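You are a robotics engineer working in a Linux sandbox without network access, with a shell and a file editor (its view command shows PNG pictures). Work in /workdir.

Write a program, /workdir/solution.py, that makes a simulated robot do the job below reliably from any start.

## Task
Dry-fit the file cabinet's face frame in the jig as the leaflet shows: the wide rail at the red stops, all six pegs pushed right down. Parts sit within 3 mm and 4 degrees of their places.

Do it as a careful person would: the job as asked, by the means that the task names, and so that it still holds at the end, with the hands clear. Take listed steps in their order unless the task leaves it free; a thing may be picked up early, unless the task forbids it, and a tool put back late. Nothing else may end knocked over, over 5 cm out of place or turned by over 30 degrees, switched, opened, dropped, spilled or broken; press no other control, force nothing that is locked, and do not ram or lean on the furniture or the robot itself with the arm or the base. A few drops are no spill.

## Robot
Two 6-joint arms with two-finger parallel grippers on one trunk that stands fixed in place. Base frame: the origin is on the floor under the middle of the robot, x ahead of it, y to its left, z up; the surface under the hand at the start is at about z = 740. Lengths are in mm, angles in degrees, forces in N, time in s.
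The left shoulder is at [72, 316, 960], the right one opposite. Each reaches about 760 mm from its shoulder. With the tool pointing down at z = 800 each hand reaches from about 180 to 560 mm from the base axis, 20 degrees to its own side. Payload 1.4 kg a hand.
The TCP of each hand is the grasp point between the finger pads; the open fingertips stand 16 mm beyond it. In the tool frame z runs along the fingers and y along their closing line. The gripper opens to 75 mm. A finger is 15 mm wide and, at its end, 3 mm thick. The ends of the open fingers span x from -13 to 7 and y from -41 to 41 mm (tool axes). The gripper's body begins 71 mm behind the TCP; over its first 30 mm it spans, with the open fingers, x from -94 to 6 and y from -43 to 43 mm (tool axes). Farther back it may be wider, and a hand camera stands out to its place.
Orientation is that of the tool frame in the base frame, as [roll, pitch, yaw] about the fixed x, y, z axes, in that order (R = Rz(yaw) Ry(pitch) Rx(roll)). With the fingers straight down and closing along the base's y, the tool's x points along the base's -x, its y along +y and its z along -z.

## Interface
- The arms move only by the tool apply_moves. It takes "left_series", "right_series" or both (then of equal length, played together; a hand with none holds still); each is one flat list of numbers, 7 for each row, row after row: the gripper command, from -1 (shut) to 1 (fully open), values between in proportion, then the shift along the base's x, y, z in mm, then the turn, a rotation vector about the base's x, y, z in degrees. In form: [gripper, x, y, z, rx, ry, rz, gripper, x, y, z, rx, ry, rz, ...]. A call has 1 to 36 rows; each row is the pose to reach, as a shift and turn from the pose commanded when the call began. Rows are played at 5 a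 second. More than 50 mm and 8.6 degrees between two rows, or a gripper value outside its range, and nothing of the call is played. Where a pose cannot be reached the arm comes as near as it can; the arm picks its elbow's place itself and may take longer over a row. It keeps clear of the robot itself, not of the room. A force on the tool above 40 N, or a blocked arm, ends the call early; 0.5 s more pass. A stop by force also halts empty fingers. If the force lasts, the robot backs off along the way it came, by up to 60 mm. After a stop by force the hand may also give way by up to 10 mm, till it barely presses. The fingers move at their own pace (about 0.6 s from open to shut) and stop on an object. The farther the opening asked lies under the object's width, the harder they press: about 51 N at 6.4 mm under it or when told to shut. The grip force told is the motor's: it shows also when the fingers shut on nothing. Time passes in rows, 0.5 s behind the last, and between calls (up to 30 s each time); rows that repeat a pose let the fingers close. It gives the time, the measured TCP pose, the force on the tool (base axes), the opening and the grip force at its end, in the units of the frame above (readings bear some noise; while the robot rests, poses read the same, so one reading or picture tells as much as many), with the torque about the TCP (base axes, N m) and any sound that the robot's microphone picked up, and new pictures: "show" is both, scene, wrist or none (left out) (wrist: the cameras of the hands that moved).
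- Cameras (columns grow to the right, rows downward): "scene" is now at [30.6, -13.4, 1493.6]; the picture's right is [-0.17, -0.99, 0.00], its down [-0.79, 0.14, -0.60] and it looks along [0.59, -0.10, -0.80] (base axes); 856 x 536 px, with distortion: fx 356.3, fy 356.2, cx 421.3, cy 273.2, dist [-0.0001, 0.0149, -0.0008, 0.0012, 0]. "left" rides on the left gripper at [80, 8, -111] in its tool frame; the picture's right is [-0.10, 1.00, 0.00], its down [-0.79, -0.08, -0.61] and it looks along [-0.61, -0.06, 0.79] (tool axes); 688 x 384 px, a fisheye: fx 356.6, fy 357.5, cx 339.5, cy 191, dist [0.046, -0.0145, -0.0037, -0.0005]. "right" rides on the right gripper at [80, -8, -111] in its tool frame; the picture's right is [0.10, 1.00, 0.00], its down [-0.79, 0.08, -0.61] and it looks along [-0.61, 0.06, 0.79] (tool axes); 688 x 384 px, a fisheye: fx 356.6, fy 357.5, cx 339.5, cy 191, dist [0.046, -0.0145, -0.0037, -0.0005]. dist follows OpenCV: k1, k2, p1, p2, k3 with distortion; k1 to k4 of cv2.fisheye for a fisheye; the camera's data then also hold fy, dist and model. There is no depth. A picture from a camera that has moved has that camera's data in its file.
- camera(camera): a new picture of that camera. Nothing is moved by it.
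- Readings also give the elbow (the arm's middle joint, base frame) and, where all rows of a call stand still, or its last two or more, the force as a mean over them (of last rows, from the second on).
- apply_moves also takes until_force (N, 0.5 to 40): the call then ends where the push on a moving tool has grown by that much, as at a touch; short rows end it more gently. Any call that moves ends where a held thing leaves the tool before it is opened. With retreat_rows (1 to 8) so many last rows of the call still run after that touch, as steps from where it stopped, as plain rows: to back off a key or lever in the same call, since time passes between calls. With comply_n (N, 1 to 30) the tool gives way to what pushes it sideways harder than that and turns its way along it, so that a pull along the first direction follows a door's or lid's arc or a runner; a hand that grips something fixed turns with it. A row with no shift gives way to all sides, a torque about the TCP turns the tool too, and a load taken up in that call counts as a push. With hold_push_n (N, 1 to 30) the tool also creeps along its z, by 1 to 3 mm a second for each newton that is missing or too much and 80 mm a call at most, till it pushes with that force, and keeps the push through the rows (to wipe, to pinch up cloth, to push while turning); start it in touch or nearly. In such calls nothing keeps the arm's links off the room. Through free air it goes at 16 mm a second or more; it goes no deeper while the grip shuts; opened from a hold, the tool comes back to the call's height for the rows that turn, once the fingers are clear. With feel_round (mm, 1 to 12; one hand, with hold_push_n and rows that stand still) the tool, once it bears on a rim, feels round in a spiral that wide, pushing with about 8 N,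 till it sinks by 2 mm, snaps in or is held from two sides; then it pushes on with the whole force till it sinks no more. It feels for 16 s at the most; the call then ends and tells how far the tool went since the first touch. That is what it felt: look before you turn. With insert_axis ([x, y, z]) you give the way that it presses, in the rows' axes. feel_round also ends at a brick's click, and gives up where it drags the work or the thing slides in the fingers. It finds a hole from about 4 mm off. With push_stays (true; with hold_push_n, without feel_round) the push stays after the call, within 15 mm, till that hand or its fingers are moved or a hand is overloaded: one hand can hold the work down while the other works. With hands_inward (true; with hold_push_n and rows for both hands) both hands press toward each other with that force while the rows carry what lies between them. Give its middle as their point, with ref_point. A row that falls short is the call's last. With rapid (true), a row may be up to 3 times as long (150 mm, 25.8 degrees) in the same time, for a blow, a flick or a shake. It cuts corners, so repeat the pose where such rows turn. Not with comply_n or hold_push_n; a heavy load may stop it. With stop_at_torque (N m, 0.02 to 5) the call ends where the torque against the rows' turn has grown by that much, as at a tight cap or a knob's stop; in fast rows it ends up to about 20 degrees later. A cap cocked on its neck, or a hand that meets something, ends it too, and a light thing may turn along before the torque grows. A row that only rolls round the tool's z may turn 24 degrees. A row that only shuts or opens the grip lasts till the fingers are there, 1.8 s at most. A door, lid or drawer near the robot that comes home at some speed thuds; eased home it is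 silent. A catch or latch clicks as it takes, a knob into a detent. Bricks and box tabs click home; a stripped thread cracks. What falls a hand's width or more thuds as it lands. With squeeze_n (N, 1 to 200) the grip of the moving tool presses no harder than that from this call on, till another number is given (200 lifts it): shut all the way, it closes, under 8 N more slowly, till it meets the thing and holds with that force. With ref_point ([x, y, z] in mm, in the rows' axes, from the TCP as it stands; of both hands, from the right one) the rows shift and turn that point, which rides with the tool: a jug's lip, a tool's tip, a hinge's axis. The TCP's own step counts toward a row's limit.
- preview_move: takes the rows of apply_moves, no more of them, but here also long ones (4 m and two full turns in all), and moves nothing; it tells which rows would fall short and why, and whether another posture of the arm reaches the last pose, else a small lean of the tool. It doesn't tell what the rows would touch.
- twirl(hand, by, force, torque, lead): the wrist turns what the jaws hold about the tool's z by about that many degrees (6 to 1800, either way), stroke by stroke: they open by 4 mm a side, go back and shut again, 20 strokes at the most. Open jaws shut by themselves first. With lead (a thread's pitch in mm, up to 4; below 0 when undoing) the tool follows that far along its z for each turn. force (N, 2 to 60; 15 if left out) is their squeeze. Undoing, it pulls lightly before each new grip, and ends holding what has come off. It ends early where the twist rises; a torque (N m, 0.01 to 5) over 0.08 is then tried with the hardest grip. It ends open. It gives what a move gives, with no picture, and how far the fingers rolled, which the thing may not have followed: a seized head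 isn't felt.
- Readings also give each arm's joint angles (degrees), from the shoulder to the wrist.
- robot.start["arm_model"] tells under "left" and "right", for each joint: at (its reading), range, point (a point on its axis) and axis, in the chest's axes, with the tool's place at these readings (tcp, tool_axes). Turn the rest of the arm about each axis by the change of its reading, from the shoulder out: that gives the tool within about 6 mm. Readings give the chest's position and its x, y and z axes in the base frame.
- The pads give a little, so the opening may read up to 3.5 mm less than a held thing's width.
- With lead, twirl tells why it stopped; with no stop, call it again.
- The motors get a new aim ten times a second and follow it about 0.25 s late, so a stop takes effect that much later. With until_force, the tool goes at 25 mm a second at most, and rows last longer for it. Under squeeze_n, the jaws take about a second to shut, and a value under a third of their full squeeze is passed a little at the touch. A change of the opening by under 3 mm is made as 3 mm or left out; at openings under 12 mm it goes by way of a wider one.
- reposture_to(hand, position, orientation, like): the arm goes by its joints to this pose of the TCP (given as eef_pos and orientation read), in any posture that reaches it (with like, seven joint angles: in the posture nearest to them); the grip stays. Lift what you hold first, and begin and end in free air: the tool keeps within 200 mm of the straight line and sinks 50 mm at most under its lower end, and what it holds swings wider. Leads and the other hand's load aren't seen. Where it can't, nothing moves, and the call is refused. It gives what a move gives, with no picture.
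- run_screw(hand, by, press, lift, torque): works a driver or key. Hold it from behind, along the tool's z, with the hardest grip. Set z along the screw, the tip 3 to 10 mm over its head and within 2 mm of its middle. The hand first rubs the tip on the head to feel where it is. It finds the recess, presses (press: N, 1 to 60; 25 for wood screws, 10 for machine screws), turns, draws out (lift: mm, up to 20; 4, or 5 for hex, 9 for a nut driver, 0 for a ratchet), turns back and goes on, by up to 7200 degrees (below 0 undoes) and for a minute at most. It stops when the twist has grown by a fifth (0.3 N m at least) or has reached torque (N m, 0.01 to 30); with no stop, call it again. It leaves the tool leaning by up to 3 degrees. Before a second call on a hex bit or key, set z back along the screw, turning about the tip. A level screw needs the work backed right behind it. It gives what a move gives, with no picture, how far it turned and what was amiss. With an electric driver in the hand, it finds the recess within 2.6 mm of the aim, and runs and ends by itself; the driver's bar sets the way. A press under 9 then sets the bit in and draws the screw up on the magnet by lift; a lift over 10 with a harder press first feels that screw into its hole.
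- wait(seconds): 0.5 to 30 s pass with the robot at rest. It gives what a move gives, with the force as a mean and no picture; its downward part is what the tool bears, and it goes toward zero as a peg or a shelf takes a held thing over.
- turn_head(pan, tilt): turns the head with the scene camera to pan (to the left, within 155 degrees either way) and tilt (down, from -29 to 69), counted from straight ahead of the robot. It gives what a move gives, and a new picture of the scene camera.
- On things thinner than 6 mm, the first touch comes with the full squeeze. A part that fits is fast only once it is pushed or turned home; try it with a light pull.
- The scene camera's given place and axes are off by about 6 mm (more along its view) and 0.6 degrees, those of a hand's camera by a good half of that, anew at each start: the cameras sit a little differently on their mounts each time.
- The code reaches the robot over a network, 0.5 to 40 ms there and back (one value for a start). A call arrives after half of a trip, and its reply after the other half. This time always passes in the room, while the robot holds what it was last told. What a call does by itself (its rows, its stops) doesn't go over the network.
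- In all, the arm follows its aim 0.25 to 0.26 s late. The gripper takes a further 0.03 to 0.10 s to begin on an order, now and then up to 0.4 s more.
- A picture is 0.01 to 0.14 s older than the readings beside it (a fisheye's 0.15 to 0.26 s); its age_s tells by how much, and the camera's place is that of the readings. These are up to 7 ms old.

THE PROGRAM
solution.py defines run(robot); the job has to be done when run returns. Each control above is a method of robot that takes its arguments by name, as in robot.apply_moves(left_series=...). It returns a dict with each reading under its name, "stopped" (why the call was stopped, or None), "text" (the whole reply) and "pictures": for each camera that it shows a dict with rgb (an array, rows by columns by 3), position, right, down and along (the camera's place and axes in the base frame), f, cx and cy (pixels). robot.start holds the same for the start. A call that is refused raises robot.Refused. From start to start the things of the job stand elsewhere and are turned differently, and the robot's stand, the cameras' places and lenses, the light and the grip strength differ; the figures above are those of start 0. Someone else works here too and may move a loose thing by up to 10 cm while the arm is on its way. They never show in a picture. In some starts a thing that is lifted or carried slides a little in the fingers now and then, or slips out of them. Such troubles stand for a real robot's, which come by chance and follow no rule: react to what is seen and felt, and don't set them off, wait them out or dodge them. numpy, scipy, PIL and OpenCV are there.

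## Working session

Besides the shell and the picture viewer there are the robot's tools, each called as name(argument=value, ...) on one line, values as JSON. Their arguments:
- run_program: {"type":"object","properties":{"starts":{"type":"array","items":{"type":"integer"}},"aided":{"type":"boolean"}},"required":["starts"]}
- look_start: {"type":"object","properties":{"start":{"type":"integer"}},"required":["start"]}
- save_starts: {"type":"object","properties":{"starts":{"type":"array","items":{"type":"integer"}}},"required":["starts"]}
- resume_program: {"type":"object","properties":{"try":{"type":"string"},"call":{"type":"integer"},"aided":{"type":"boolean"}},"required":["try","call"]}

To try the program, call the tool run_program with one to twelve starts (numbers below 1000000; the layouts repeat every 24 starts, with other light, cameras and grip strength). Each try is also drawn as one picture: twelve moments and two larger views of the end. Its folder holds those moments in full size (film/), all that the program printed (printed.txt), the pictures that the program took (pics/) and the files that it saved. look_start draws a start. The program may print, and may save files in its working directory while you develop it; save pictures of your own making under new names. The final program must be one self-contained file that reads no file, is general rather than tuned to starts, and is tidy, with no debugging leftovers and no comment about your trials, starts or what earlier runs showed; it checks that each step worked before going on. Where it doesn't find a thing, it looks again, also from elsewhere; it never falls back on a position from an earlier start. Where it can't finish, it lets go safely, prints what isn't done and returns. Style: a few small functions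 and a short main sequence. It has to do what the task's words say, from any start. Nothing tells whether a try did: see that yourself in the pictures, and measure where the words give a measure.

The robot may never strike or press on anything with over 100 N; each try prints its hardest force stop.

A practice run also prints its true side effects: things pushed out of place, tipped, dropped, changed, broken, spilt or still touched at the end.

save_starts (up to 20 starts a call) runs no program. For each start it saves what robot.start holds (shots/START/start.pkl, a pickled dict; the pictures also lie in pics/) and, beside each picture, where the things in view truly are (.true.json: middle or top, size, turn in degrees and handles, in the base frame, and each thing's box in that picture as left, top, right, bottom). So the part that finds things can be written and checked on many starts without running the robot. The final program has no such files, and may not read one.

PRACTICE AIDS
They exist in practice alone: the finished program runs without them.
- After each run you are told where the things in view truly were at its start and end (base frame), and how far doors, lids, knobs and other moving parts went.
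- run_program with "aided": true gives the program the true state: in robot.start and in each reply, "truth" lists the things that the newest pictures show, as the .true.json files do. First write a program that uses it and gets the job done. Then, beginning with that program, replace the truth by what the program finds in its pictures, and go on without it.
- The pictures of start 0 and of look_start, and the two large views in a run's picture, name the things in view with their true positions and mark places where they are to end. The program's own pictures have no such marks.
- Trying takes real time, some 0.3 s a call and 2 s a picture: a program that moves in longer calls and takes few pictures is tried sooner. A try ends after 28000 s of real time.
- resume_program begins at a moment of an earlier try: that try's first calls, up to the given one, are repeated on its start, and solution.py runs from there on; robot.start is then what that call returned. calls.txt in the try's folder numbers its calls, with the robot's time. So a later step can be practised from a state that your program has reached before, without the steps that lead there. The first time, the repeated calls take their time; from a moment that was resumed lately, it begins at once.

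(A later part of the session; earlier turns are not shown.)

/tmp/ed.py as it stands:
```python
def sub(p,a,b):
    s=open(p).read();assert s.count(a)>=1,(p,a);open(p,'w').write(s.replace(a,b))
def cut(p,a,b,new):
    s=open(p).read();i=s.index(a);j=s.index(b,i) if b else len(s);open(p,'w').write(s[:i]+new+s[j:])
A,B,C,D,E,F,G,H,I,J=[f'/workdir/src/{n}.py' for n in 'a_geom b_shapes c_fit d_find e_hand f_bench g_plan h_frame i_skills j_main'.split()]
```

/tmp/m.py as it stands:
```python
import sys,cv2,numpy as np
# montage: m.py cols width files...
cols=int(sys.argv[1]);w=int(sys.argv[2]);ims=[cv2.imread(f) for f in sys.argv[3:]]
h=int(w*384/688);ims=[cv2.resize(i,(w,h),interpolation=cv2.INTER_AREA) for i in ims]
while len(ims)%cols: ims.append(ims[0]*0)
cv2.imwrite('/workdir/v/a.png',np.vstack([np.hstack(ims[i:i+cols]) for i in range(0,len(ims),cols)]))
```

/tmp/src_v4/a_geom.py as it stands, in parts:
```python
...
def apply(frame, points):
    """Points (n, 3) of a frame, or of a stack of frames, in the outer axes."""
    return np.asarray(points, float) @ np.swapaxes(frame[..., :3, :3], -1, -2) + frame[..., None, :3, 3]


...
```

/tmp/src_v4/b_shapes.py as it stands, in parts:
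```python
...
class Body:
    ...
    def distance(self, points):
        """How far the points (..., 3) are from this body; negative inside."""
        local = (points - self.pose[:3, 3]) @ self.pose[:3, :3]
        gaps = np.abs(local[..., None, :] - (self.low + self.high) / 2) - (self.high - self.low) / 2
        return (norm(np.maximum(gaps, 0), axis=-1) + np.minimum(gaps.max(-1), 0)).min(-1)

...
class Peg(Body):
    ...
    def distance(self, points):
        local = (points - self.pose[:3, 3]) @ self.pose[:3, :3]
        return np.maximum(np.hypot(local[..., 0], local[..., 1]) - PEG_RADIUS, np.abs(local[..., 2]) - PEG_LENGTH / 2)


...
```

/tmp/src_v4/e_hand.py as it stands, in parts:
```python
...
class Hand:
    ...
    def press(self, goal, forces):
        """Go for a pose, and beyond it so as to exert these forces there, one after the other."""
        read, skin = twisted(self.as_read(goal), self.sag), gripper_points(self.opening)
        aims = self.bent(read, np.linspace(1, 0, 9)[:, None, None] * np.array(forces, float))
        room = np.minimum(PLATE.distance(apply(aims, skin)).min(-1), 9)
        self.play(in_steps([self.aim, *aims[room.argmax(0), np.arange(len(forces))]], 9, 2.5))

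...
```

```bash
cd /workdir; for r in 027_start14 027_start18; do echo == $r; /tmp/lq runs/$r/log.txt | grep -E "^plan|TROUBLE|gripped|target" | cut -c1-170 | head -30; done; ls runs | grep -E "start(14|38|62)$"; python /tmp/m.py 2 850 runs/029_start254/o009_0.jpg runs/029_start254/o009_1.jpg runs/029_start254/o017_0.jpg runs/029_start254/o018_0.jpg
```

```text
== 027_start14
plan stile [512.55 246.68 740. ] 4.41 0 place 14 80 0.09 4.32 to [552.91 -85.37 777.4 ] tool [0. 0. -1.] [0.94 -0.1 -0.33]
 target 1.0 [0.28 -0.19 -0.17 0. -0. -0.1 ]
gripped [0.72 0.22 1.69 -0.14 -0.07 0.02] 37.8
 target 0.78 [-4.2 -2.19 0.59 -0.27 -0.2 -0.77]
plan stile [563.13 -90.39 752.5 ] 0.26 1 place 0 7 0.15 0.1 to [300.65 -80.69 752.5 ] tool [0.09 0.7 -0.71] [0. 0.71 -0.71]
 target 0.95 [0.83 0.61 -0.33 0. -0. 0.06]
gripped [-0.1 -0.22 0.6 -0.18 0.31 -0.04] 37.8
 target 0.78 [-0.17 -2.25 0.03 0.2 0.15 -0.13]
plan stile [508.79 -418.45 740. ] 1.53 1 place 6 7 0.17 1.36 to [651.1 -80.79 769. ] tool [0. 0. -1.] [0.5 -0. -0.87]
 target 1.0 [-0.49 0.03 -0.17 0. -0. -0.16]
gripped [1.96 -0.08 4.54 -0.08 -0.28 -0.13] 37.8
TROUBLE the right arm stopped: stopped in row 16 (right hand): the held thing left the tool; the commanded pose is now the measure
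plan stile [497.6 -333.78 757.73] 1.33 1 place 6 7 0.21 1.12 to [651.1 -80.79 769. ] tool [-0.03 0.11 -0.99] [0.5 -0. -0.87]
 target 1.0 [-0.21 0.01 0.04 -0.78 0.42 -0.08]
gripped [0.78 -0.1 3.46 -0.17 -0.23 -0.02] 37.8
 target 0.81 [0.56 1.49 -1.67 -2.35 -0.03 -1.08]
plan wide rail [491.87 332.36 740. ] 0.06 0 place 0 1 0.03 0.03 to [481.71 127.26 752.5 ] tool [0.26 -0.01 -0.97] [0.26 -0. -0.97]
 target 0.94 [3.15 0.65 -0.21 0. -0. -0.22]
gripped [0.19 -0.2 1.84 -0.19 0.04 -0.06] 49.9
 target 0.74 [-2.59 0.3 -0.38 0.05 -0.49 -0. ]
plan narrow rail [515.66 -485.11 740. ] 0.08 1 place 0 1 0.05 0.03 to [481.62 -181.54 752.5 ] tool [0.26 -0. -0.97] [0.26 -0. -0.9
 target 0.99 [0.58 -0.37 -0.06 -0. 0. 0.08]
gripped [-0.86 -1.41 1.17 -0.24 -0.01 -0.13] 37.8
 target 0.69 [-0.34 -0.07 -0.25 -0.03 -0.05 -0.07]
plan narrow rail [546.07 -578.68 740. ] 0.2 1 place 0 1 0.1 0.1 to [481.59 -294.84 752.5 ] tool [0.69 0.13 -0.71] [0.71 -0. -0.71]
 target 0.99 [0.8 -1.22 0.1 0. 0. -0.01]
gripped [0.13 0.47 1.41 0.22 0.12 -0.11] 37.8
 target 0.8 [-0.84 -0.04 0.24 -0.03 -0.07 -0.14]
== 027_start18
plan stile [481.44 395.19 740. ] 0.36 0 place 0 7 0.33 0.03 to [251.24 68.3 752.5 ] tool [0.26 -0. -0.97] [0. -0.26 -0.97]
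 target 0.94 [1.34 0.15 0.25 0. -0. -0.28]
gripped [1.03 0.58 2.53 -0.13 0.04 0.25] 37.8
 target 0.91 [0.21 1.16 0.28 -0.26 -0.18 0.25]
plan stile [530.34 -244.39 740. ] 1.52 1 place 116 7 0.05 1.47 to [417.68 -64.8 752.5 ] tool [0.26 0.01 -0.97] [0.11 -0.23 -0.97]
 target 0.98 [0.35 -0.1 -0.03 0. 0. 0.05]
gripped [-1.01 -0.92 0.25 0.12 0.25 -0.05] 37.6
 target 0.92 [0.2 -0.53 -0.16 -0.49 -0.18 -0.37]
plan stile [417.68 -64.8 752.5 ] 0.85 0 place 4 7 0.05 0.79 to [603.09 68.84 766. ] tool [0.21 -0.45 -0.87] [0.3 -0.5 -0.81]
 target 0.89 [-1. -1.28 -0.32 -0. 0. -0.06]
gripped [0.29 0.29 -0.6 0.28 0.21 0.27] 37.6
TROUBLE the left arm stopped: stopped in row 8 (left hand): the held thing left the tool; the commanded pose is now the measured o
plan stile [412.81 -62.96 752.5 ] 0.85 0 place 4 7 0.05 0.79 to [603.09 68.84 766. ] tool [0.21 -0.45 -0.87] [0.3 -0.5 -0.81]
 target 0.87 [0.11 -0.27 -0.39 -0. -0. -0.1 ]
gripped [0.62 -0.23 1.46 0.04 -0.15 0.26] 37.6
TROUBLE the left arm stopped: stopped in row 7 (left hand): the held thing left the tool; the commanded pose is now the measured o
plan stile [408.18 -59.35 752.5 ] 0.85 0 place 4 7 0.05 0.79 to [603.09 68.84 766. ] tool [0.21 -0.45 -0.87] [0.3 -0.5 -0.81]
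 target 0.87 [0.1 -0.27 -0.32 -0. 0. -0.04]
gripped [-0.87 -1.22 1.06 -0.01 0. -0.04] 37.6
 target 0.83 [0.04 0.4 -0.56 -0.13 0.03 -0.05]
plan stile [606.17 68.86 756.11] 11.54 0 place 3 7 10.64 0.9 to [603.59 68.84 764.42] tool [-0.2 -0.5 -0.84] [0.22 -0.5 -0.84]
TROUBLE no hand can move the stile from where it is call 188
plan wide rail [439.25 456.19 740. ] 0.44 0 place 8 80 0.03 0.41 to [432.26 53.66 802.78] tool [0.26 -0. -0.97] [0.26 -0.94 -0.23]
 target 0.93 [0.41 0.96 -0.18 0. -0. -0.06]
gripped [-0.33 -0.53 0.09 0.12 -0.03 -0.08] 49.8
 target 0.77 [1.23 -0.01 0.17 -0. -0.16 0.22]
plan wide rail [393.1 255.12 760.47] 0.03 0 place 0 1 0.0 0.03 to [431.92 276.58 752.5 ] tool [0.15 0.12 -0.98] [0.26 0. -0.97]
 target 0.79 [-0.67 -0.38 -0.26 0.01 0.59 -0.1 ]
gripped [0.19 -0.76 1.45 -0.15 -0.28 -0.12] 50.0
TROUBLE the left arm stopped: stopped in row 12 (left hand): the held thing left the tool; the commanded pose is now the measured 
027_start14
```

View /workdir/v/a.png

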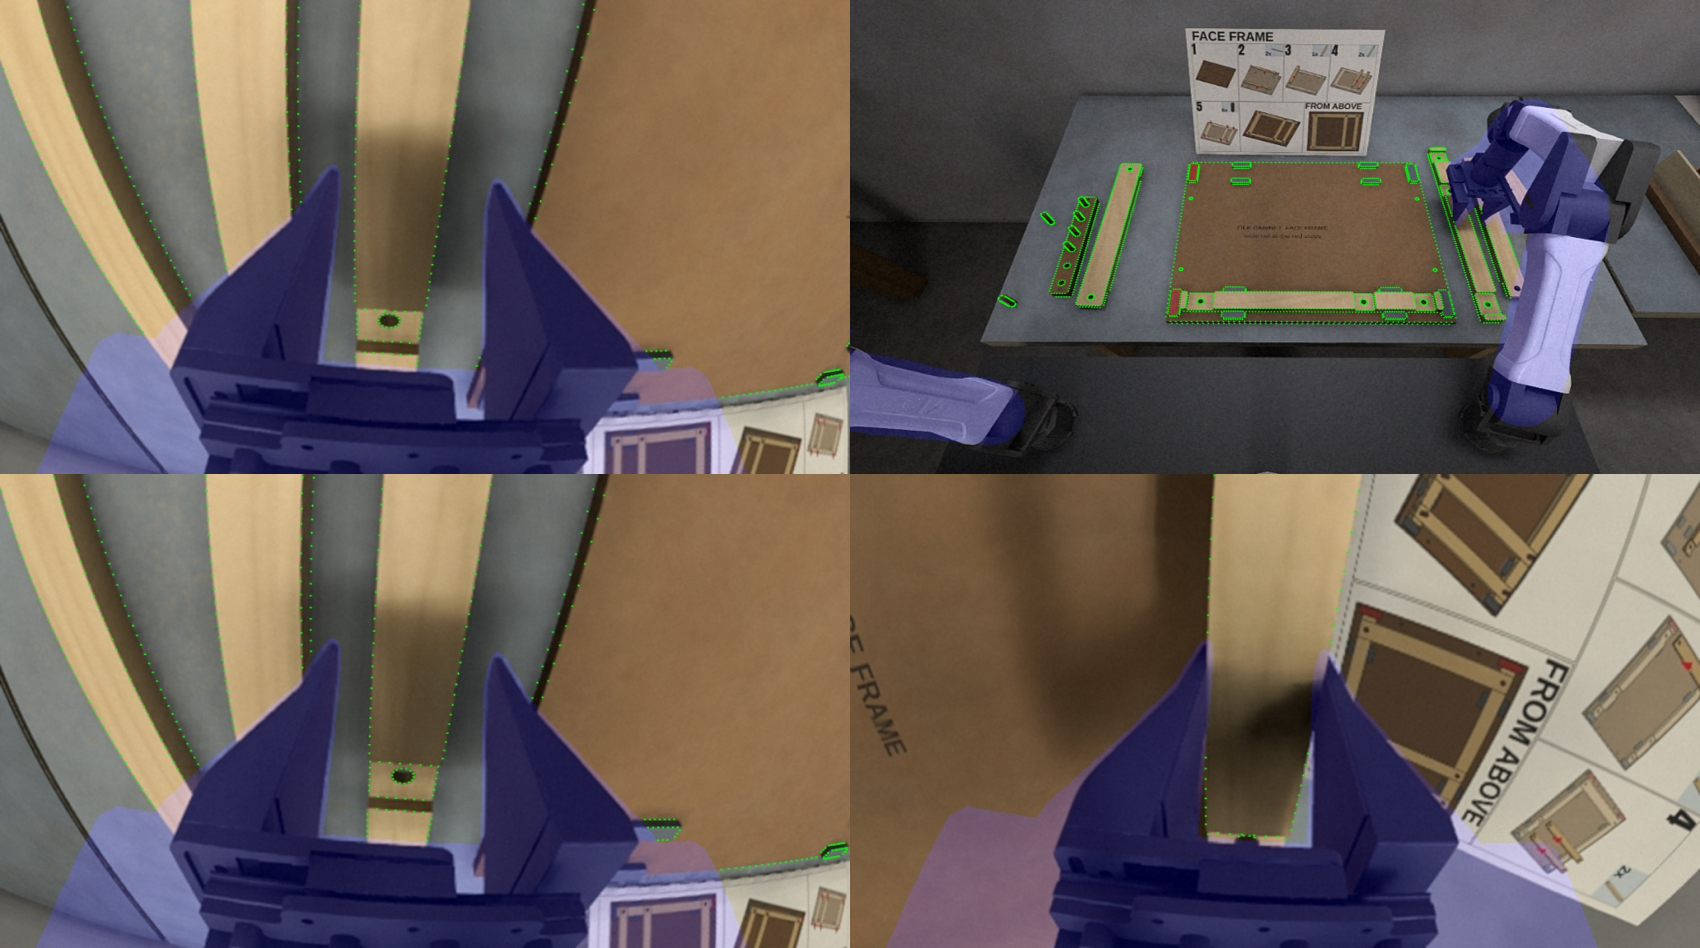

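```bash
cd /workdir; cat > /tmp/e1.py <<'E'
exec(open('/tmp/ed.py').read())
sub(E,'''        """Go for a pose, and beyond it so as to exert these forces there, one after the other."""''',
'''        """Go for a pose, and beyond it so as to exert these forces there in turn, or as much of them as there is room for."""''')
sub(E,'''        room = np.minimum(PLATE.distance(apply(aims, skin)).min(-1), 9)
''','''        room = np.minimum(PLATE.distance(apply(aims, skin)).min(-1), 9) - np.maximum(norm(aims[..., 3] - read[:, 3], axis=-1), 65)
''')
E
python /tmp/e1.py; grep -n -A6 "def press" src/e_hand.py; rm -rf runs/00[1-9]_* runs/01[0-9]_*
```

```text
121:    def press(self, goal, forces):
122-        """Go for a pose, and beyond it so as to exert these forces there in turn, or as much of them as there is room for."""
123-        read, skin = twisted(self.as_read(goal), self.sag), gripper_points(self.opening)
124-        aims = self.bent(read, np.linspace(1, 0, 9)[:, None, None] * np.array(forces, float))
125-        room = np.minimum(PLATE.distance(apply(aims, skin)).min(-1), 9) - np.maximum(norm(aims[..., 3] - read[:, 3], axis=-1), 65)
126-        self.play(in_steps([self.aim, *aims[room.argmax(0), np.arange(len(forces))]], 9, 2.5))
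127-
```

run_program(starts=[312,313,315,317,318,320,329,330,331,332,333,334])

```text
start 312: the program ran to its end; ended at 1053 s after 602 calls; force stops 0; side effects: none; picture: runs/030_start312/film.png
truly, at the start (base frame, mm): maple stile middle [537.0, 233.0, 750.0], turned -177.0 degrees; maple stile middle [533.0, -415.0, 750.0], turned -2.0 degrees; wide maple rail middle [478.0, 313.0, 749.0], turned -91.0 degrees; narrow maple rail middle [465.0, -501.0, 749.0], turned -90.0 degrees; narrow maple rail middle [482.0, -604.0, 749.0], turned -78.0 degrees; walnut peg middle [365.0, 429.0, 760.0], turned 2.0 degrees; walnut peg middle [387.0, 405.0, 766.0], turned -90.0 degrees; walnut peg middle [429.0, 405.0, 766.0], turned -90.0 degrees; walnut peg middle [500.0, 370.0, 760.0], turned 24.0 degrees; walnut peg middle [513.0, 405.0, 766.0], turned -90.0 degrees; walnut peg middle [555.0, 405.0, 766.0], turned -90.0 degrees
truly, at the end (base frame, mm): maple stile middle [301.0, -80.0, 762.0], turned -90.0 degrees; maple stile middle [663.0, -80.0, 762.0], turned -90.0 degrees; wide maple rail middle [481.0, 129.0, 761.0], turned -90.0 degrees; narrow maple rail middle [481.0, -181.0, 761.0], turned -90.0 degrees; narrow maple rail middle [482.0, -294.0, 761.0], turned -90.0 degrees; walnut peg middle [663.0, -181.0, 772.0], turned -169.0 degrees; walnut peg middle [663.0, -293.0, 772.0], turned -80.0 degrees; walnut peg middle [300.0, -294.0, 772.0], turned -109.0 degrees; walnut peg middle [301.0, 128.0, 772.0], turned 114.0 degrees; walnut peg middle [300.0, -181.0, 772.0], turned 128.0 degrees; walnut peg middle [663.0, 128.0, 772.0], turned -130.0 degrees
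Starting over with a new look: the fingers did not close on the peg
The face frame is fitted and pegged.

start 313: the program ran to its end; ended at 795 s after 473 calls; force stops 0; side effects: none; picture: runs/030_start313/film.png
truly, at the start (base frame, mm): maple stile middle [454.0, 391.0, 750.0], turned -2.0 degrees; maple stile middle [568.0, -255.0, 750.0], turned -2.0 degrees; wide maple rail middle [387.0, 477.0, 749.0], turned -87.0 degrees; narrow maple rail middle [501.0, -372.0, 749.0], turned -89.0 degrees; narrow maple rail middle [418.0, -469.0, 749.0], turned -99.0 degrees; walnut peg middle [202.0, 565.0, 760.0], turned 45.0 degrees; walnut peg middle [337.0, 555.0, 766.0], turned -90.0 degrees; walnut peg middle [379.0, 555.0, 766.0], turned -90.0 degrees; walnut peg middle [421.0, 555.0, 766.0], turned -90.0 degrees; walnut peg middle [463.0, 555.0, 766.0], turned -90.0 degrees; walnut peg middle [505.0, 555.0, 766.0], turned -90.0 degrees
truly, at the end (base frame, mm): maple stile middle [251.0, 70.0, 762.0], turned -90.0 degrees; maple stile middle [613.0, 70.0, 762.0], turned -90.0 degrees; wide maple rail middle [431.0, 278.0, 761.0], turned -90.0 degrees; narrow maple rail middle [431.0, -31.0, 761.0], turned -90.0 degrees; narrow maple rail middle [431.0, -144.0, 761.0], turned -90.0 degrees; walnut peg middle [613.0, -144.0, 772.0], turned -110.0 degrees; walnut peg middle [250.0, -31.0, 772.0], turned 160.0 degrees; walnut peg middle [251.0, 278.0, 772.0], turned -90.0 degrees; walnut peg middle [613.0, -31.0, 772.0], turned -160.0 degrees; walnut peg middle [612.0, 278.0, 772.0], turned -130.0 degrees; walnut peg middle [251.0, -144.0, 772.0], turned 33.0 degrees; plywood partition middle [375.0, -790.0, 794.0],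 turned -90.0 degrees; thin back panel middle [455.0, -730.0, 791.0], turned 0.0 degrees
The face frame is fitted and pegged.

start 315: the program ran to its end; ended at 871 s after 475 calls; force stops 0; side effects: none; picture: runs/030_start315/film.png
truly, at the start (base frame, mm): maple stile middle [507.0, 292.0, 750.0], turned 3.0 degrees; maple stile middle [463.0, -356.0, 750.0], turned 0.0 degrees; wide maple rail middle [426.0, 378.0, 749.0], turned -91.0 degrees; narrow maple rail middle [369.0, -425.0, 749.0], turned -93.0 degrees; narrow maple rail middle [436.0, -540.0, 749.0], turned -92.0 degrees; walnut peg middle [326.0, 512.0, 760.0], turned -44.0 degrees; walnut peg middle [287.0, 455.0, 766.0], turned -90.0 degrees; walnut peg middle [329.0, 455.0, 766.0], turned -90.0 degrees; walnut peg middle [371.0, 455.0, 766.0], turned -90.0 degrees; walnut peg middle [413.0, 455.0, 766.0], turned -90.0 degrees; walnut peg middle [455.0, 455.0, 766.0], turned -90.0 degrees
truly, at the end (base frame, mm): maple stile middle [201.0, -30.0, 762.0], turned -90.0 degrees; maple stile middle [563.0, -30.0, 762.0], turned -90.0 degrees; wide maple rail middle [382.0, 178.0, 761.0], turned -90.0 degrees; narrow maple rail middle [382.0, -131.0, 761.0], turned -90.0 degrees; narrow maple rail middle [381.0, -244.0, 761.0], turned -90.0 degrees; walnut peg middle [563.0, -131.0, 772.0], turned -90.0 degrees; walnut peg middle [562.0, -244.0, 772.0], turned -30.0 degrees; walnut peg middle [201.0, 178.0, 772.0], turned -124.0 degrees; walnut peg middle [200.0, -244.0, 772.0], turned 172.0 degrees; walnut peg middle [564.0, 178.0, 772.0], turned -60.0 degrees; walnut peg middle [201.0, -131.0, 772.0], turned -160.0 degrees
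The face frame is fitted and pegged.

start 317: the program ran to its end; ended at 1057 s after 556 calls; force stops 0; side effects: none; picture: runs/030_start317/film.png
truly, at the start (base frame, mm): maple stile middle [403.0, 243.0, 750.0], turned 3.0 degrees; maple stile middle [384.0, -399.0, 750.0], turned -2.0 degrees; wide maple rail middle [453.0, 327.0, 749.0], turned -92.0 degrees; narrow maple rail middle [370.0, -468.0, 749.0], turned -92.0 degrees; narrow maple rail middle [413.0, -584.0, 749.0], turned 85.0 degrees; walnut peg middle [176.0, 455.0, 760.0], turned 1.0 degrees; walnut peg middle [240.0, 472.0, 760.0], turned -79.0 degrees; walnut peg middle [329.0, 405.0, 766.0], turned -90.0 degrees; walnut peg middle [371.0, 405.0, 766.0], turned -90.0 degrees; walnut peg middle [413.0, 405.0, 766.0], turned -90.0 degrees; walnut peg middle [455.0, 405.0, 766.0], turned -90.0 degrees
truly, at the end (base frame, mm): maple stile middle [201.0, -80.0, 762.0], turned -90.0 degrees; maple stile middle [563.0, -80.0, 762.0], turned -90.0 degrees; wide maple rail middle [381.0, 128.0, 761.0], turned -90.0 degrees; narrow maple rail middle [381.0, -180.0, 761.0], turned -90.0 degrees; narrow maple rail middle [381.0, -294.0, 761.0], turned 90.0 degrees; walnut peg middle [563.0, -181.0, 772.0], turned -92.0 degrees; walnut peg middle [562.0, -294.0, 772.0], turned 62.0 degrees; walnut peg middle [201.0, 128.0, 772.0], turned -124.0 degrees; walnut peg middle [201.0, -294.0, 772.0], turned 156.0 degrees; walnut peg middle [562.0, 129.0, 772.0], turned -93.0 degrees; walnut peg middle [200.0, -181.0, 772.0], turned -142.0 degrees
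Starting over with a new look: the right arm stopped: stopped in row 17 (right hand): the held thing left the tool; the commanded pose is now the measured one
Starting over with a new look: the peg is not where it was
Starting over with a new look: the peg is not where it was
Starting over with a new look: the peg is not where it was
The face frame is fitted and pegged.

start 318: the program ran to its end; ended at 835 s after 449 calls; force stops 0; side effects: none; picture: runs/030_start318/film.png
truly, at the start (base frame, mm): maple stile middle [438.0, 349.0, 750.0], turned 2.0 degrees; maple stile middle [422.0, -314.0, 750.0], turned 179.0 degrees; wide maple rail middle [369.0, 425.0, 749.0], turned -89.0 degrees; narrow maple rail middle [407.0, -407.0, 749.0], turned -81.0 degrees; narrow maple rail middle [394.0, -525.0, 749.0], turned -94.0 degrees; walnut peg middle [334.0, 596.0, 760.0], turned -35.0 degrees; walnut peg middle [287.0, 505.0, 766.0], turned -90.0 degrees; walnut peg middle [329.0, 505.0, 766.0], turned -90.0 degrees; walnut peg middle [371.0, 505.0, 766.0], turned -90.0 degrees; walnut peg middle [521.0, 505.0, 760.0], turned 113.0 degrees; walnut peg middle [455.0, 505.0, 766.0], turned -90.0 degrees
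truly, at the end (base frame, mm): maple stile middle [201.0, 20.0, 762.0], turned -90.0 degrees; maple stile middle [563.0, 20.0, 762.0], turned -90.0 degrees; wide maple rail middle [383.0, 228.0, 761.0], turned -90.0 degrees; narrow maple rail middle [383.0, -81.0, 761.0], turned -90.0 degrees; narrow maple rail middle [383.0, -194.0, 761.0], turned -90.0 degrees; walnut peg middle [564.0, -82.0, 772.0], turned -100.0 degrees; walnut peg middle [201.0, 228.0, 772.0], turned -124.0 degrees; walnut peg middle [564.0, 228.0, 772.0], turned 79.0 degrees; walnut peg middle [564.0, -194.0, 772.0], turned 96.0 degrees; walnut peg middle [201.0, -193.0, 772.0], turned -124.0 degrees; walnut peg middle [201.0, -81.0, 772.0], turned 32.0 degrees; plywood partition middle [325.0, -840.0, 794.0], turned -90.0 degrees; thin back panel middle [405.0, -780.0, 791.0], turned 0.0 degrees
The face frame is fitted and pegged.

start 320: the program ran to its end; ended at 760 s after 433 calls; force stops 0; side effects: none; picture: runs/030_start320/film.png
truly, at the start (base frame, mm): maple stile middle [460.0, 395.0, 750.0], turned 0.0 degrees; maple stile middle [500.0, -269.0, 750.0], turned 2.0 degrees; wide maple rail middle [446.0, 462.0, 749.0], turned -91.0 degrees; narrow maple rail middle [453.0, -365.0, 749.0], turned -92.0 degrees; narrow maple rail middle [513.0, -438.0, 749.0], turned -91.0 degrees; walnut peg middle [251.0, 628.0, 760.0], turned 43.0 degrees; walnut peg middle [333.0, 583.0, 760.0], turned -63.0 degrees; walnut peg middle [379.0, 555.0, 766.0], turned -90.0 degrees; walnut peg middle [421.0, 555.0, 766.0], turned -90.0 degrees; walnut peg middle [491.0, 525.0, 760.0], turned -105.0 degrees; walnut peg middle [505.0, 555.0, 766.0], turned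 -90.0 degrees; thin back panel middle [455.0, -730.0, 791.0], turned 0.0 degrees
truly, at the end (base frame, mm): maple stile middle [251.0, 70.0, 762.0], turned -90.0 degrees; maple stile middle [613.0, 70.0, 762.0], turned -90.0 degrees; wide maple rail middle [432.0, 278.0, 761.0], turned -90.0 degrees; narrow maple rail middle [432.0, -30.0, 761.0], turned -90.0 degrees; narrow maple rail middle [431.0, -144.0, 761.0], turned -90.0 degrees; walnut peg middle [612.0, -144.0, 772.0], turned -117.0 degrees; walnut peg middle [613.0, -31.0, 772.0], turned 168.0 degrees; walnut peg middle [251.0, -31.0, 772.0], turned 70.0 degrees; walnut peg middle [250.0, -143.0, 772.0], turned 20.0 degrees; walnut peg middle [251.0, 278.0, 772.0], turned -33.0 degrees; walnut peg middle [613.0, 278.0, 772.0], turned -90.0 degrees; plywood partition middle [375.0, -790.0, 794.0], turned -90.0 degrees; thin back panel middle [455.0, -730.0, 791.0], turned 0.0 degrees
The face frame is fitted and pegged.

start 329: the program ran to its end; ended at 974 s after 517 calls; force stops 0; side effects: none; picture: runs/030_start329/film.png
truly, at the start (base frame, mm): maple stile middle [436.0, 293.0, 750.0], turned 1.0 degrees; maple stile middle [460.0, -359.0, 750.0], turned 1.0 degrees; wide maple rail middle [437.0, 375.0, 749.0], turned -92.0 degrees; narrow maple rail middle [384.0, -433.0, 749.0], turned -90.0 degrees; narrow maple rail middle [418.0, -551.0, 749.0], turned -83.0 degrees; walnut peg middle [160.0, 469.0, 760.0], turned 33.0 degrees; walnut peg middle [287.0, 455.0, 766.0], turned -90.0 degrees; walnut peg middle [329.0, 455.0, 766.0], turned -90.0 degrees; walnut peg middle [391.0, 429.0, 760.0], turned 148.0 degrees; walnut peg middle [413.0, 455.0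, 766.0], turned -90.0 degrees; walnut peg middle [455.0, 455.0, 766.0], turned -90.0 degrees
truly, at the end (base frame, mm): maple stile middle [201.0, -30.0, 762.0], turned -90.0 degrees; maple stile middle [563.0, -30.0, 762.0], turned -90.0 degrees; wide maple rail middle [381.0, 178.0, 761.0], turned -90.0 degrees; narrow maple rail middle [381.0, -131.0, 761.0], turned -90.0 degrees; narrow maple rail middle [382.0, -244.0, 761.0], turned -90.0 degrees; walnut peg middle [562.0, -131.0, 772.0], turned -176.0 degrees; walnut peg middle [562.0, 178.0, 772.0], turned 9.0 degrees; walnut peg middle [201.0, -132.0, 772.0], turned -50.0 degrees; walnut peg middle [200.0, 178.0, 772.0], turned -92.0 degrees; walnut peg middle [563.0, -244.0, 772.0], turned 91.0 degrees; walnut peg middle [201.0, -245.0, 772.0], turned 70.0 degrees
The face frame is fitted and pegged.

start 330: the program ran to its end; ended at 765 s after 448 calls; force stops 0; side effects: none; picture: runs/030_start330/film.png
truly, at the start (base frame, mm): maple stile middle [482.0, 397.0, 750.0], turned 0.0 degrees; maple stile middle [529.0, -243.0, 750.0], turned 3.0 degrees; wide maple rail middle [439.0, 459.0, 749.0], turned -90.0 degrees; narrow maple rail middle [540.0, -360.0, 749.0], turned -92.0 degrees; narrow maple rail middle [420.0, -439.0, 749.0], turned -88.0 degrees; walnut peg middle [275.0, 620.0, 760.0], turned 41.0 degrees; walnut peg middle [337.0, 555.0, 766.0], turned -90.0 degrees; walnut peg middle [379.0, 555.0, 766.0], turned -90.0 degrees; walnut peg middle [421.0, 555.0, 766.0], turned -90.0 degrees; walnut peg middle [456.0, 526.0, 760.0], turned 153.0 degrees; walnut peg middle [505.0, 555.0, 766.0], turned -90.0 degrees; thin back panel middle [455.0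, -730.0, 791.0], turned 0.0 degrees
truly, at the end (base frame, mm): maple stile middle [251.0, 70.0, 762.0], turned -90.0 degrees; maple stile middle [613.0, 70.0, 762.0], turned -90.0 degrees; wide maple rail middle [431.0, 278.0, 761.0], turned -90.0 degrees; narrow maple rail middle [432.0, -31.0, 761.0], turned -90.0 degrees; narrow maple rail middle [432.0, -144.0, 761.0], turned -90.0 degrees; walnut peg middle [613.0, -144.0, 772.0], turned -128.0 degrees; walnut peg middle [613.0, -31.0, 772.0], turned -140.0 degrees; walnut peg middle [251.0, -143.0, 772.0], turned -50.0 degrees; walnut peg middle [612.0, 278.0, 772.0], turned -108.0 degrees; walnut peg middle [250.0, 278.0, 772.0], turned -137.0 degrees; walnut peg middle [251.0, -31.0, 772.0], turned 34.0 degrees; plywood partition middle [375.0, -790.0, 794.0], turned -90.0 degrees; thin back panel middle [455.0, -730.0, 791.0], turned 0.0 degrees; right grooved side middle [375.0, -850.0, 794.0], turned -90.0 degrees
The face frame is fitted and pegged.

start 331: the program ran to its end; ended at 952 s after 521 calls; force stops 0; side effects: none; picture: runs/030_start331/film.png
truly, at the start (base frame, mm): maple stile middle [423.0, 292.0, 750.0], turned 2.0 degrees; maple stile middle [429.0, -342.0, 750.0], turned 0.0 degrees; wide maple rail middle [380.0, 375.0, 749.0], turned -90.0 degrees; narrow maple rail middle [386.0, -422.0, 749.0], turned -90.0 degrees; narrow maple rail middle [388.0, -525.0, 749.0], turned 93.0 degrees; walnut peg middle [223.0, 516.0, 760.0], turned -59.0 degrees; walnut peg middle [287.0, 455.0, 766.0], turned -90.0 degrees; walnut peg middle [329.0, 455.0, 766.0], turned -90.0 degrees; walnut peg middle [371.0, 455.0, 766.0], turned -90.0 degrees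; walnut peg middle [521.0, 429.0, 760.0], turned 88.0 degrees; walnut peg middle [455.0, 455.0, 766.0], turned -90.0 degrees
truly, at the end (base frame, mm): maple stile middle [201.0, -30.0, 762.0], turned -90.0 degrees; maple stile middle [563.0, -30.0, 762.0], turned -90.0 degrees; wide maple rail middle [381.0, 178.0, 761.0], turned -90.0 degrees; narrow maple rail middle [382.0, -131.0, 761.0], turned -90.0 degrees; narrow maple rail middle [382.0, -244.0, 761.0], turned 90.0 degrees; walnut peg middle [563.0, -131.0, 772.0], turned -108.0 degrees; walnut peg middle [201.0, -244.0, 772.0], turned -109.0 degrees; walnut peg middle [201.0, -131.0, 772.0], turned -121.0 degrees; walnut peg middle [563.0, -244.0, 772.0], turned 109.0 degrees; walnut peg middle [200.0, 178.0, 772.0], turned -142.0 degrees; walnut peg middle [562.0, 178.0, 772.0], turned -95.0 degrees
The face frame is fitted and pegged.

start 332: the program ran to its end; ended at 741 s after 441 calls; force stops 0; side effects: none; picture: runs/030_start332/film.png
truly, at the start (base frame, mm): maple stile middle [486.0, 388.0, 750.0], turned -1.0 degrees; maple stile middle [493.0, -260.0, 750.0], turned -3.0 degrees; wide maple rail middle [497.0, 478.0, 749.0], turned -84.0 degrees; narrow maple rail middle [444.0, -335.0, 749.0], turned -87.0 degrees; narrow maple rail middle [499.0, -432.0, 749.0], turned -90.0 degrees; walnut peg middle [431.0, 612.0, 760.0], turned -103.0 degrees; walnut peg middle [387.0, 555.0, 766.0], turned -90.0 degrees; walnut peg middle [429.0, 555.0, 766.0], turned -90.0 degrees; walnut peg middle [471.0, 555.0, 766.0], turned -90.0 degrees; walnut peg middle [513.0, 555.0, 766.0], turned -90.0 degrees; walnut peg middle [555.0, 555.0, 766.0], turned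 -90.0 degrees
truly, at the end (base frame, mm): maple stile middle [301.0, 70.0, 762.0], turned -90.0 degrees; maple stile middle [663.0, 70.0, 762.0], turned -90.0 degrees; wide maple rail middle [481.0, 278.0, 761.0], turned -90.0 degrees; narrow maple rail middle [481.0, -31.0, 761.0], turned -90.0 degrees; narrow maple rail middle [481.0, -144.0, 761.0], turned -90.0 degrees; walnut peg middle [663.0, -144.0, 772.0], turned 147.0 degrees; walnut peg middle [663.0, 278.0, 772.0], turned -70.0 degrees; walnut peg middle [300.0, 278.0, 772.0], turned -19.0 degrees; walnut peg middle [300.0, -143.0, 772.0], turned 179.0 degrees; walnut peg middle [663.0, -31.0, 772.0], turned -150.0 degrees; walnut peg middle [300.0, -31.0, 772.0], turned -170.0 degrees; plywood partition middle [425.0, -790.0, 794.0], turned -90.0 degrees
The face frame is fitted and pegged.

start 333: the program ran to its end; ended at 849 s after 467 calls; force stops 0; side effects: none; picture: runs/030_start333/film.png
truly, at the start (base frame, mm): maple stile middle [498.0, 234.0, 750.0], turned -2.0 degrees; maple stile middle [453.0, -407.0, 750.0], turned -1.0 degrees; wide maple rail middle [540.0, 321.0, 749.0], turned -86.0 degrees; narrow maple rail middle [437.0, -476.0, 749.0], turned -90.0 degrees; narrow maple rail middle [521.0, -581.0, 749.0], turned -97.0 degrees; walnut peg middle [333.0, 465.0, 760.0], turned 106.0 degrees; walnut peg middle [294.0, 492.0, 760.0], turned -5.0 degrees; walnut peg middle [379.0, 405.0, 766.0], turned -90.0 degrees; walnut peg middle [421.0, 405.0, 766.0], turned -90.0 degrees; walnut peg middle [463.0, 405.0, 766.0], turned -90.0 degrees; walnut peg middle [505.0, 405.0, 766.0], turned -90.0 degrees
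truly, at the end (base frame, mm): maple stile middle [251.0, -80.0, 762.0], turned -90.0 degrees; maple stile middle [613.0, -80.0, 762.0], turned -90.0 degrees; wide maple rail middle [431.0, 128.0, 761.0], turned -90.0 degrees; narrow maple rail middle [431.0, -181.0, 761.0], turned -90.0 degrees; narrow maple rail middle [431.0, -294.0, 761.0], turned -90.0 degrees; walnut peg middle [612.0, -294.0, 772.0], turned -105.0 degrees; walnut peg middle [612.0, -181.0, 772.0], turned 165.0 degrees; walnut peg middle [250.0, -294.0, 772.0], turned 40.0 degrees; walnut peg middle [250.0, 128.0, 772.0], turned -90.0 degrees; walnut peg middle [612.0, 128.0, 772.0], turned -90.0 degrees; walnut peg middle [251.0, -181.0, 772.0], turned -150.0 degrees
The face frame is fitted and pegged.

start 334: the program ran to its end; ended at 886 s after 502 calls; force stops 0; side effects: none; picture: runs/030_start334/film.png
truly, at the start (base frame, mm): maple stile middle [519.0, 289.0, 750.0], turned -2.0 degrees; maple stile middle [517.0, -344.0, 750.0], turned 1.0 degrees; wide maple rail middle [486.0, 364.0, 749.0], turned -91.0 degrees; narrow maple rail middle [479.0, -424.0, 749.0], turned -91.0 degrees; narrow maple rail middle [543.0, -484.0, 749.0], turned 91.0 degrees; walnut peg middle [272.0, 470.0, 760.0], turned 159.0 degrees; walnut peg middle [387.0, 455.0, 766.0], turned -90.0 degrees; walnut peg middle [429.0, 455.0, 766.0], turned -90.0 degrees; walnut peg middle [471.0, 455.0, 766.0], turned -90.0 degrees; walnut peg middle [531.0, 423.0, 760.0], turned 144.0 degrees; walnut peg middle [555.0, 455.0, 766.0], turned -90.0 degrees
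truly, at the end (base frame, mm): maple stile middle [301.0, -30.0, 762.0], turned -90.0 degrees; maple stile middle [663.0, -30.0, 762.0], turned -90.0 degrees; wide maple rail middle [482.0, 178.0, 761.0], turned -90.0 degrees; narrow maple rail middle [482.0, -130.0, 761.0], turned -90.0 degrees; narrow maple rail middle [482.0, -244.0, 761.0], turned 90.0 degrees; walnut peg middle [663.0, -131.0, 772.0], turned 18.0 degrees; walnut peg middle [301.0, -130.0, 772.0], turned 101.0 degrees; walnut peg middle [301.0, -244.0, 772.0], turned 170.0 degrees; walnut peg middle [663.0, -244.0, 772.0], turned -141.0 degrees; walnut peg middle [300.0, 178.0, 772.0], turned -124.0 degrees; walnut peg middle [663.0, 178.0, 772.0], turned -143.0 degrees
The face frame is fitted and pegged.
```

```bash
cd /workdir; /tmp/sum runs/030* | grep ==; for r in 312 317; do echo; echo == $r; /tmp/lq runs/030_start$r/log.txt | cut -c1-190 | grep -B7 -A8 -E "TROUBLE the (peg|fingers)" | head -75; done
```

```text
== runs/030_start312: 602 1052.9 s tips 14 nudges 1 plans 18 | The face frame is fitted and pegged.
== runs/030_start313: 473 794.8 s tips 13 nudges 1 plans 13 | The face frame is fitted and pegged.
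== runs/030_start315: 475 871.0 s tips 9 nudges 2 plans 14 | The face frame is fitted and pegged.
== runs/030_start317: 556 1057.5 s tips 10 nudges 1 plans 19 | The face frame is fitted and pegged.
== runs/030_start318: 449 834.8 s tips 10 nudges 2 plans 12 | The face frame is fitted and pegged.
== runs/030_start320: 433 759.7 s tips 10 nudges 1 plans 13 | The face frame is fitted and pegged.
== runs/030_start329: 517 973.9 s tips 12 nudges 1 plans 15 | The face frame is fitted and pegged.
== runs/030_start330: 448 765.1 s tips 11 nudges 1 plans 13 | The face frame is fitted and pegged.
== runs/030_start331: 521 952.3 s tips 11 nudges 2 plans 14 | The face frame is fitted and pegged.
== runs/030_start332: 441 741.0 s tips 10 nudges 1 plans 14 | The face frame is fitted and pegged.
== runs/030_start333: 467 848.8 s tips 10 nudges 1 plans 14 | The face frame is fitted and pegged.
== runs/030_start334: 502 886.3 s tips 11 nudges 1 plans 15 | The face frame is fitted and pegged.

== 312
look left jig 0.83/100 holder 0.72/71 stile 0.76/84 wide r 0.92/34 nar p34
examine peg 0.95 [0.12 -0.1 0.29 -0.05 0.08 -0. ]
TODO 5 call 283
plan peg [427.43 388.8 779.97] 0.82 0 place 5 5 0.0 0.82 to [356.2 -0.14 772.5 ] tool [0. -0. -1.] [-0. -0. -1.]
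 target 0.71 [-0.61 -0.04 -0.24 0. 0. 0. ]
look left jig 0.81/62 holder 0.94/61 stile 0.98/20 wide r 0.99/39 peg  p35
gripped [-0.08 -0.37 -3.52 0.04 0.1 0.16] 0.0
TROUBLE the fingers did not close on the peg call 291 p36
look left jig 1.00/48 holder 0.79/95 stile 0.95/12 wide r 0.98/41 peg  p37
survey
TODO 5 call 302
plan peg [428.55 390.3 766.12] 0.82 0 place 5 5 0.0 0.82 to [356.2 -0.14 772.5 ] tool [0. 0. -1.] [-0. -0. -1.]
 target 0.94 [0.17 -0.48 0.01 0. 0. 0. ]
look left jig 0.83/42 holder 0.89/62 stile 0.96/19 wide r 0.98/34 peg  p38
gripped [0.55 -0.14 1.14 0.06 -0.21 0.04] 10.7
 target 0.91 [-0.23 -0.09 1.05 0.5 -0.65 0. ]

== 317
 home [0.16 1.18 0.98 0.66 0.2 -0.13]
look left jig 0.97/35 stile 0.89/57 narrow 0.82/27 narrow 0.95/40 peg  p46
examine peg 0.93 [-0.06 0. 0.42 0.01 -0.01 0. ]
TODO 2 call 392
plan peg [174.01 461.5 759.99] 1.19 0 place 2 2 0.0 1.19 to [255.87 20.81 772.5 ] tool [0. 0. -1.] [-0. -0. -1.]
 target 0.2 [1.12 0.78 0.05 0. 0. 0. ]
look left holder 0.98/66 peg 0.55/15 p47
TROUBLE the peg is not where it was call 396 p48
look left holder 0.98/37 peg 1.00/7 p49
look left jig 0.96/74 holder 0.86/118 stile 0.79/51 wide r 0.96/21 nar p50
look left holder 0.77/65 peg 1.00/23 p51
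survey
TODO 2 call 409
plan peg [175.08 460.85 759.97] 1.19 0 place 2 2 0.0 1.19 to [255.87 20.81 772.5 ] tool [0. 0. -1.] [-0. -0. -1.]
 target 0.25 [6.23 3.56 0.76 0. 0. 0. ]
look left holder 0.99/63 peg 0.63/13 p52
TROUBLE the peg is not where it was call 412 p53
look left jig 0.92/65 holder 1.00/78 stile 0.96/21 wide r 1.00/14 peg  p54
look left jig 0.99/51 holder 0.83/117 stile 0.82/16 wide r 0.97/28 peg p55
look left jig 0.89/15 holder 0.98/113 peg 1.00/19 p56
survey
TODO 2 call 427
plan peg [174.93 462.36 760.06] 1.19 0 place 2 2 0.0 1.19 to [255.87 20.81 772.5 ] tool [0. 0. -1.] [-0. -0. -1.]
 target 0.25 [0.69 1. 0.04 0. 0. 0. ]
look left holder 0.98/63 peg 0.71/11 p57
TROUBLE the peg is not where it was call 430 p58
look left jig 0.98/16 holder 0.95/47 peg 1.00/19 p59
look left jig 0.99/52 holder 0.87/97 stile 0.94/17 wide r 0.88/18 peg  p60
look left jig 0.92/48 holder 0.99/74 stile 1.00/17 wide r 0.96/13 peg  p61
survey
TODO 2 call 446
plan peg [175.13 462.41 759.98] 1.19 0 place 2 2 0.02 1.21 to [255.87 20.81 772.5 ] tool [-0.17 -0.3 -0.94] [-0.34 -0.05 -0.94]
 target 1.0 [0.61 0.44 0.08 0. 0. 0. ]
look left holder 0.93/118 peg* 1.00/23 p62
```

```bash
cd /workdir; python /tmp/m.py 2 850 runs/030_start312/o035_0.jpg runs/030_start312/o037_0.jpg runs/030_start317/o047_0.jpg runs/030_start317/o052_0.jpg; grep -E "peg\?" runs/030_start312/log.txt | head -12; /tmp/lq runs/030_start250/log.txt 2>/dev/null | head -0; grep -E "^plan peg" runs/029_start250/log.txt | cut -c1-60;  grep -h -E "^plan peg" runs/029*/log.txt runs/030*/log.txt | awk '{print $5}' | sed 's/\]//' | awk '{printf "%d\n",$1+0.5}' | sort -n | uniq -c
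```

```text
 peg? [386.49 391.36 766.15] 1.0 0.71 0.94 29.94
 peg? [555.37 391.1 766.08] 1.0 0.65 0.91 32.37
 peg? [500.34 355.55 760.11] 1.0 0.73 0.91 56.45
 peg? [364.32 414.89 760.14] 1.0 0.71 0.85 33.29
 peg? [513.41 391.03 766.1 ] 1.0 0.52 0.9 33.1
 peg? [427.13 388.88 779.97] 1.0 0.46 0.69 48.86
 peg? [428.55 390.3 766.12] 1.0 0.58 0.91 32.75
plan peg [477.56 378.34 759.94] 0.59 0 place 1 6 0.17 0.43 t
plan peg [427.26 404.11 780.01] 0.82 0 place 5 5 0.0 0.82 to
plan peg [451.61 333.58 745.96] 1.65 0 place 23 5 0.61 1.05 
plan peg [378.98 -39.44 772.5 ] 0.22 1 place 4 5 0.0 0.22 to
plan peg [386.73 405.84 766.05] 0.82 0 place 4 4 0.0 0.82 to
plan peg [355.92 15.84 772.5 ] 0.22 1 place 2 4 0.0 0.22 to 
plan peg [555.47 405.96 766.07] 1.51 0 place 0 3 0.15 1.36 t
plan peg [513.22 406.29 766.08] 2.23 0 place 2 2 0.0 2.22 to
plan peg [355.92 15.84 772.5 ] 1.62 1 place 1 2 0.15 1.47 to
plan peg [409.89 471.98 760.04] 2.24 0 place 1 1 0.0 2.24 to
plan peg [355.92 15.84 772.5 ] 1.63 1 place 0 1 0.12 1.51 to
      2 746
     50 760
     95 766
     57 773
      2 780
      1 781
```

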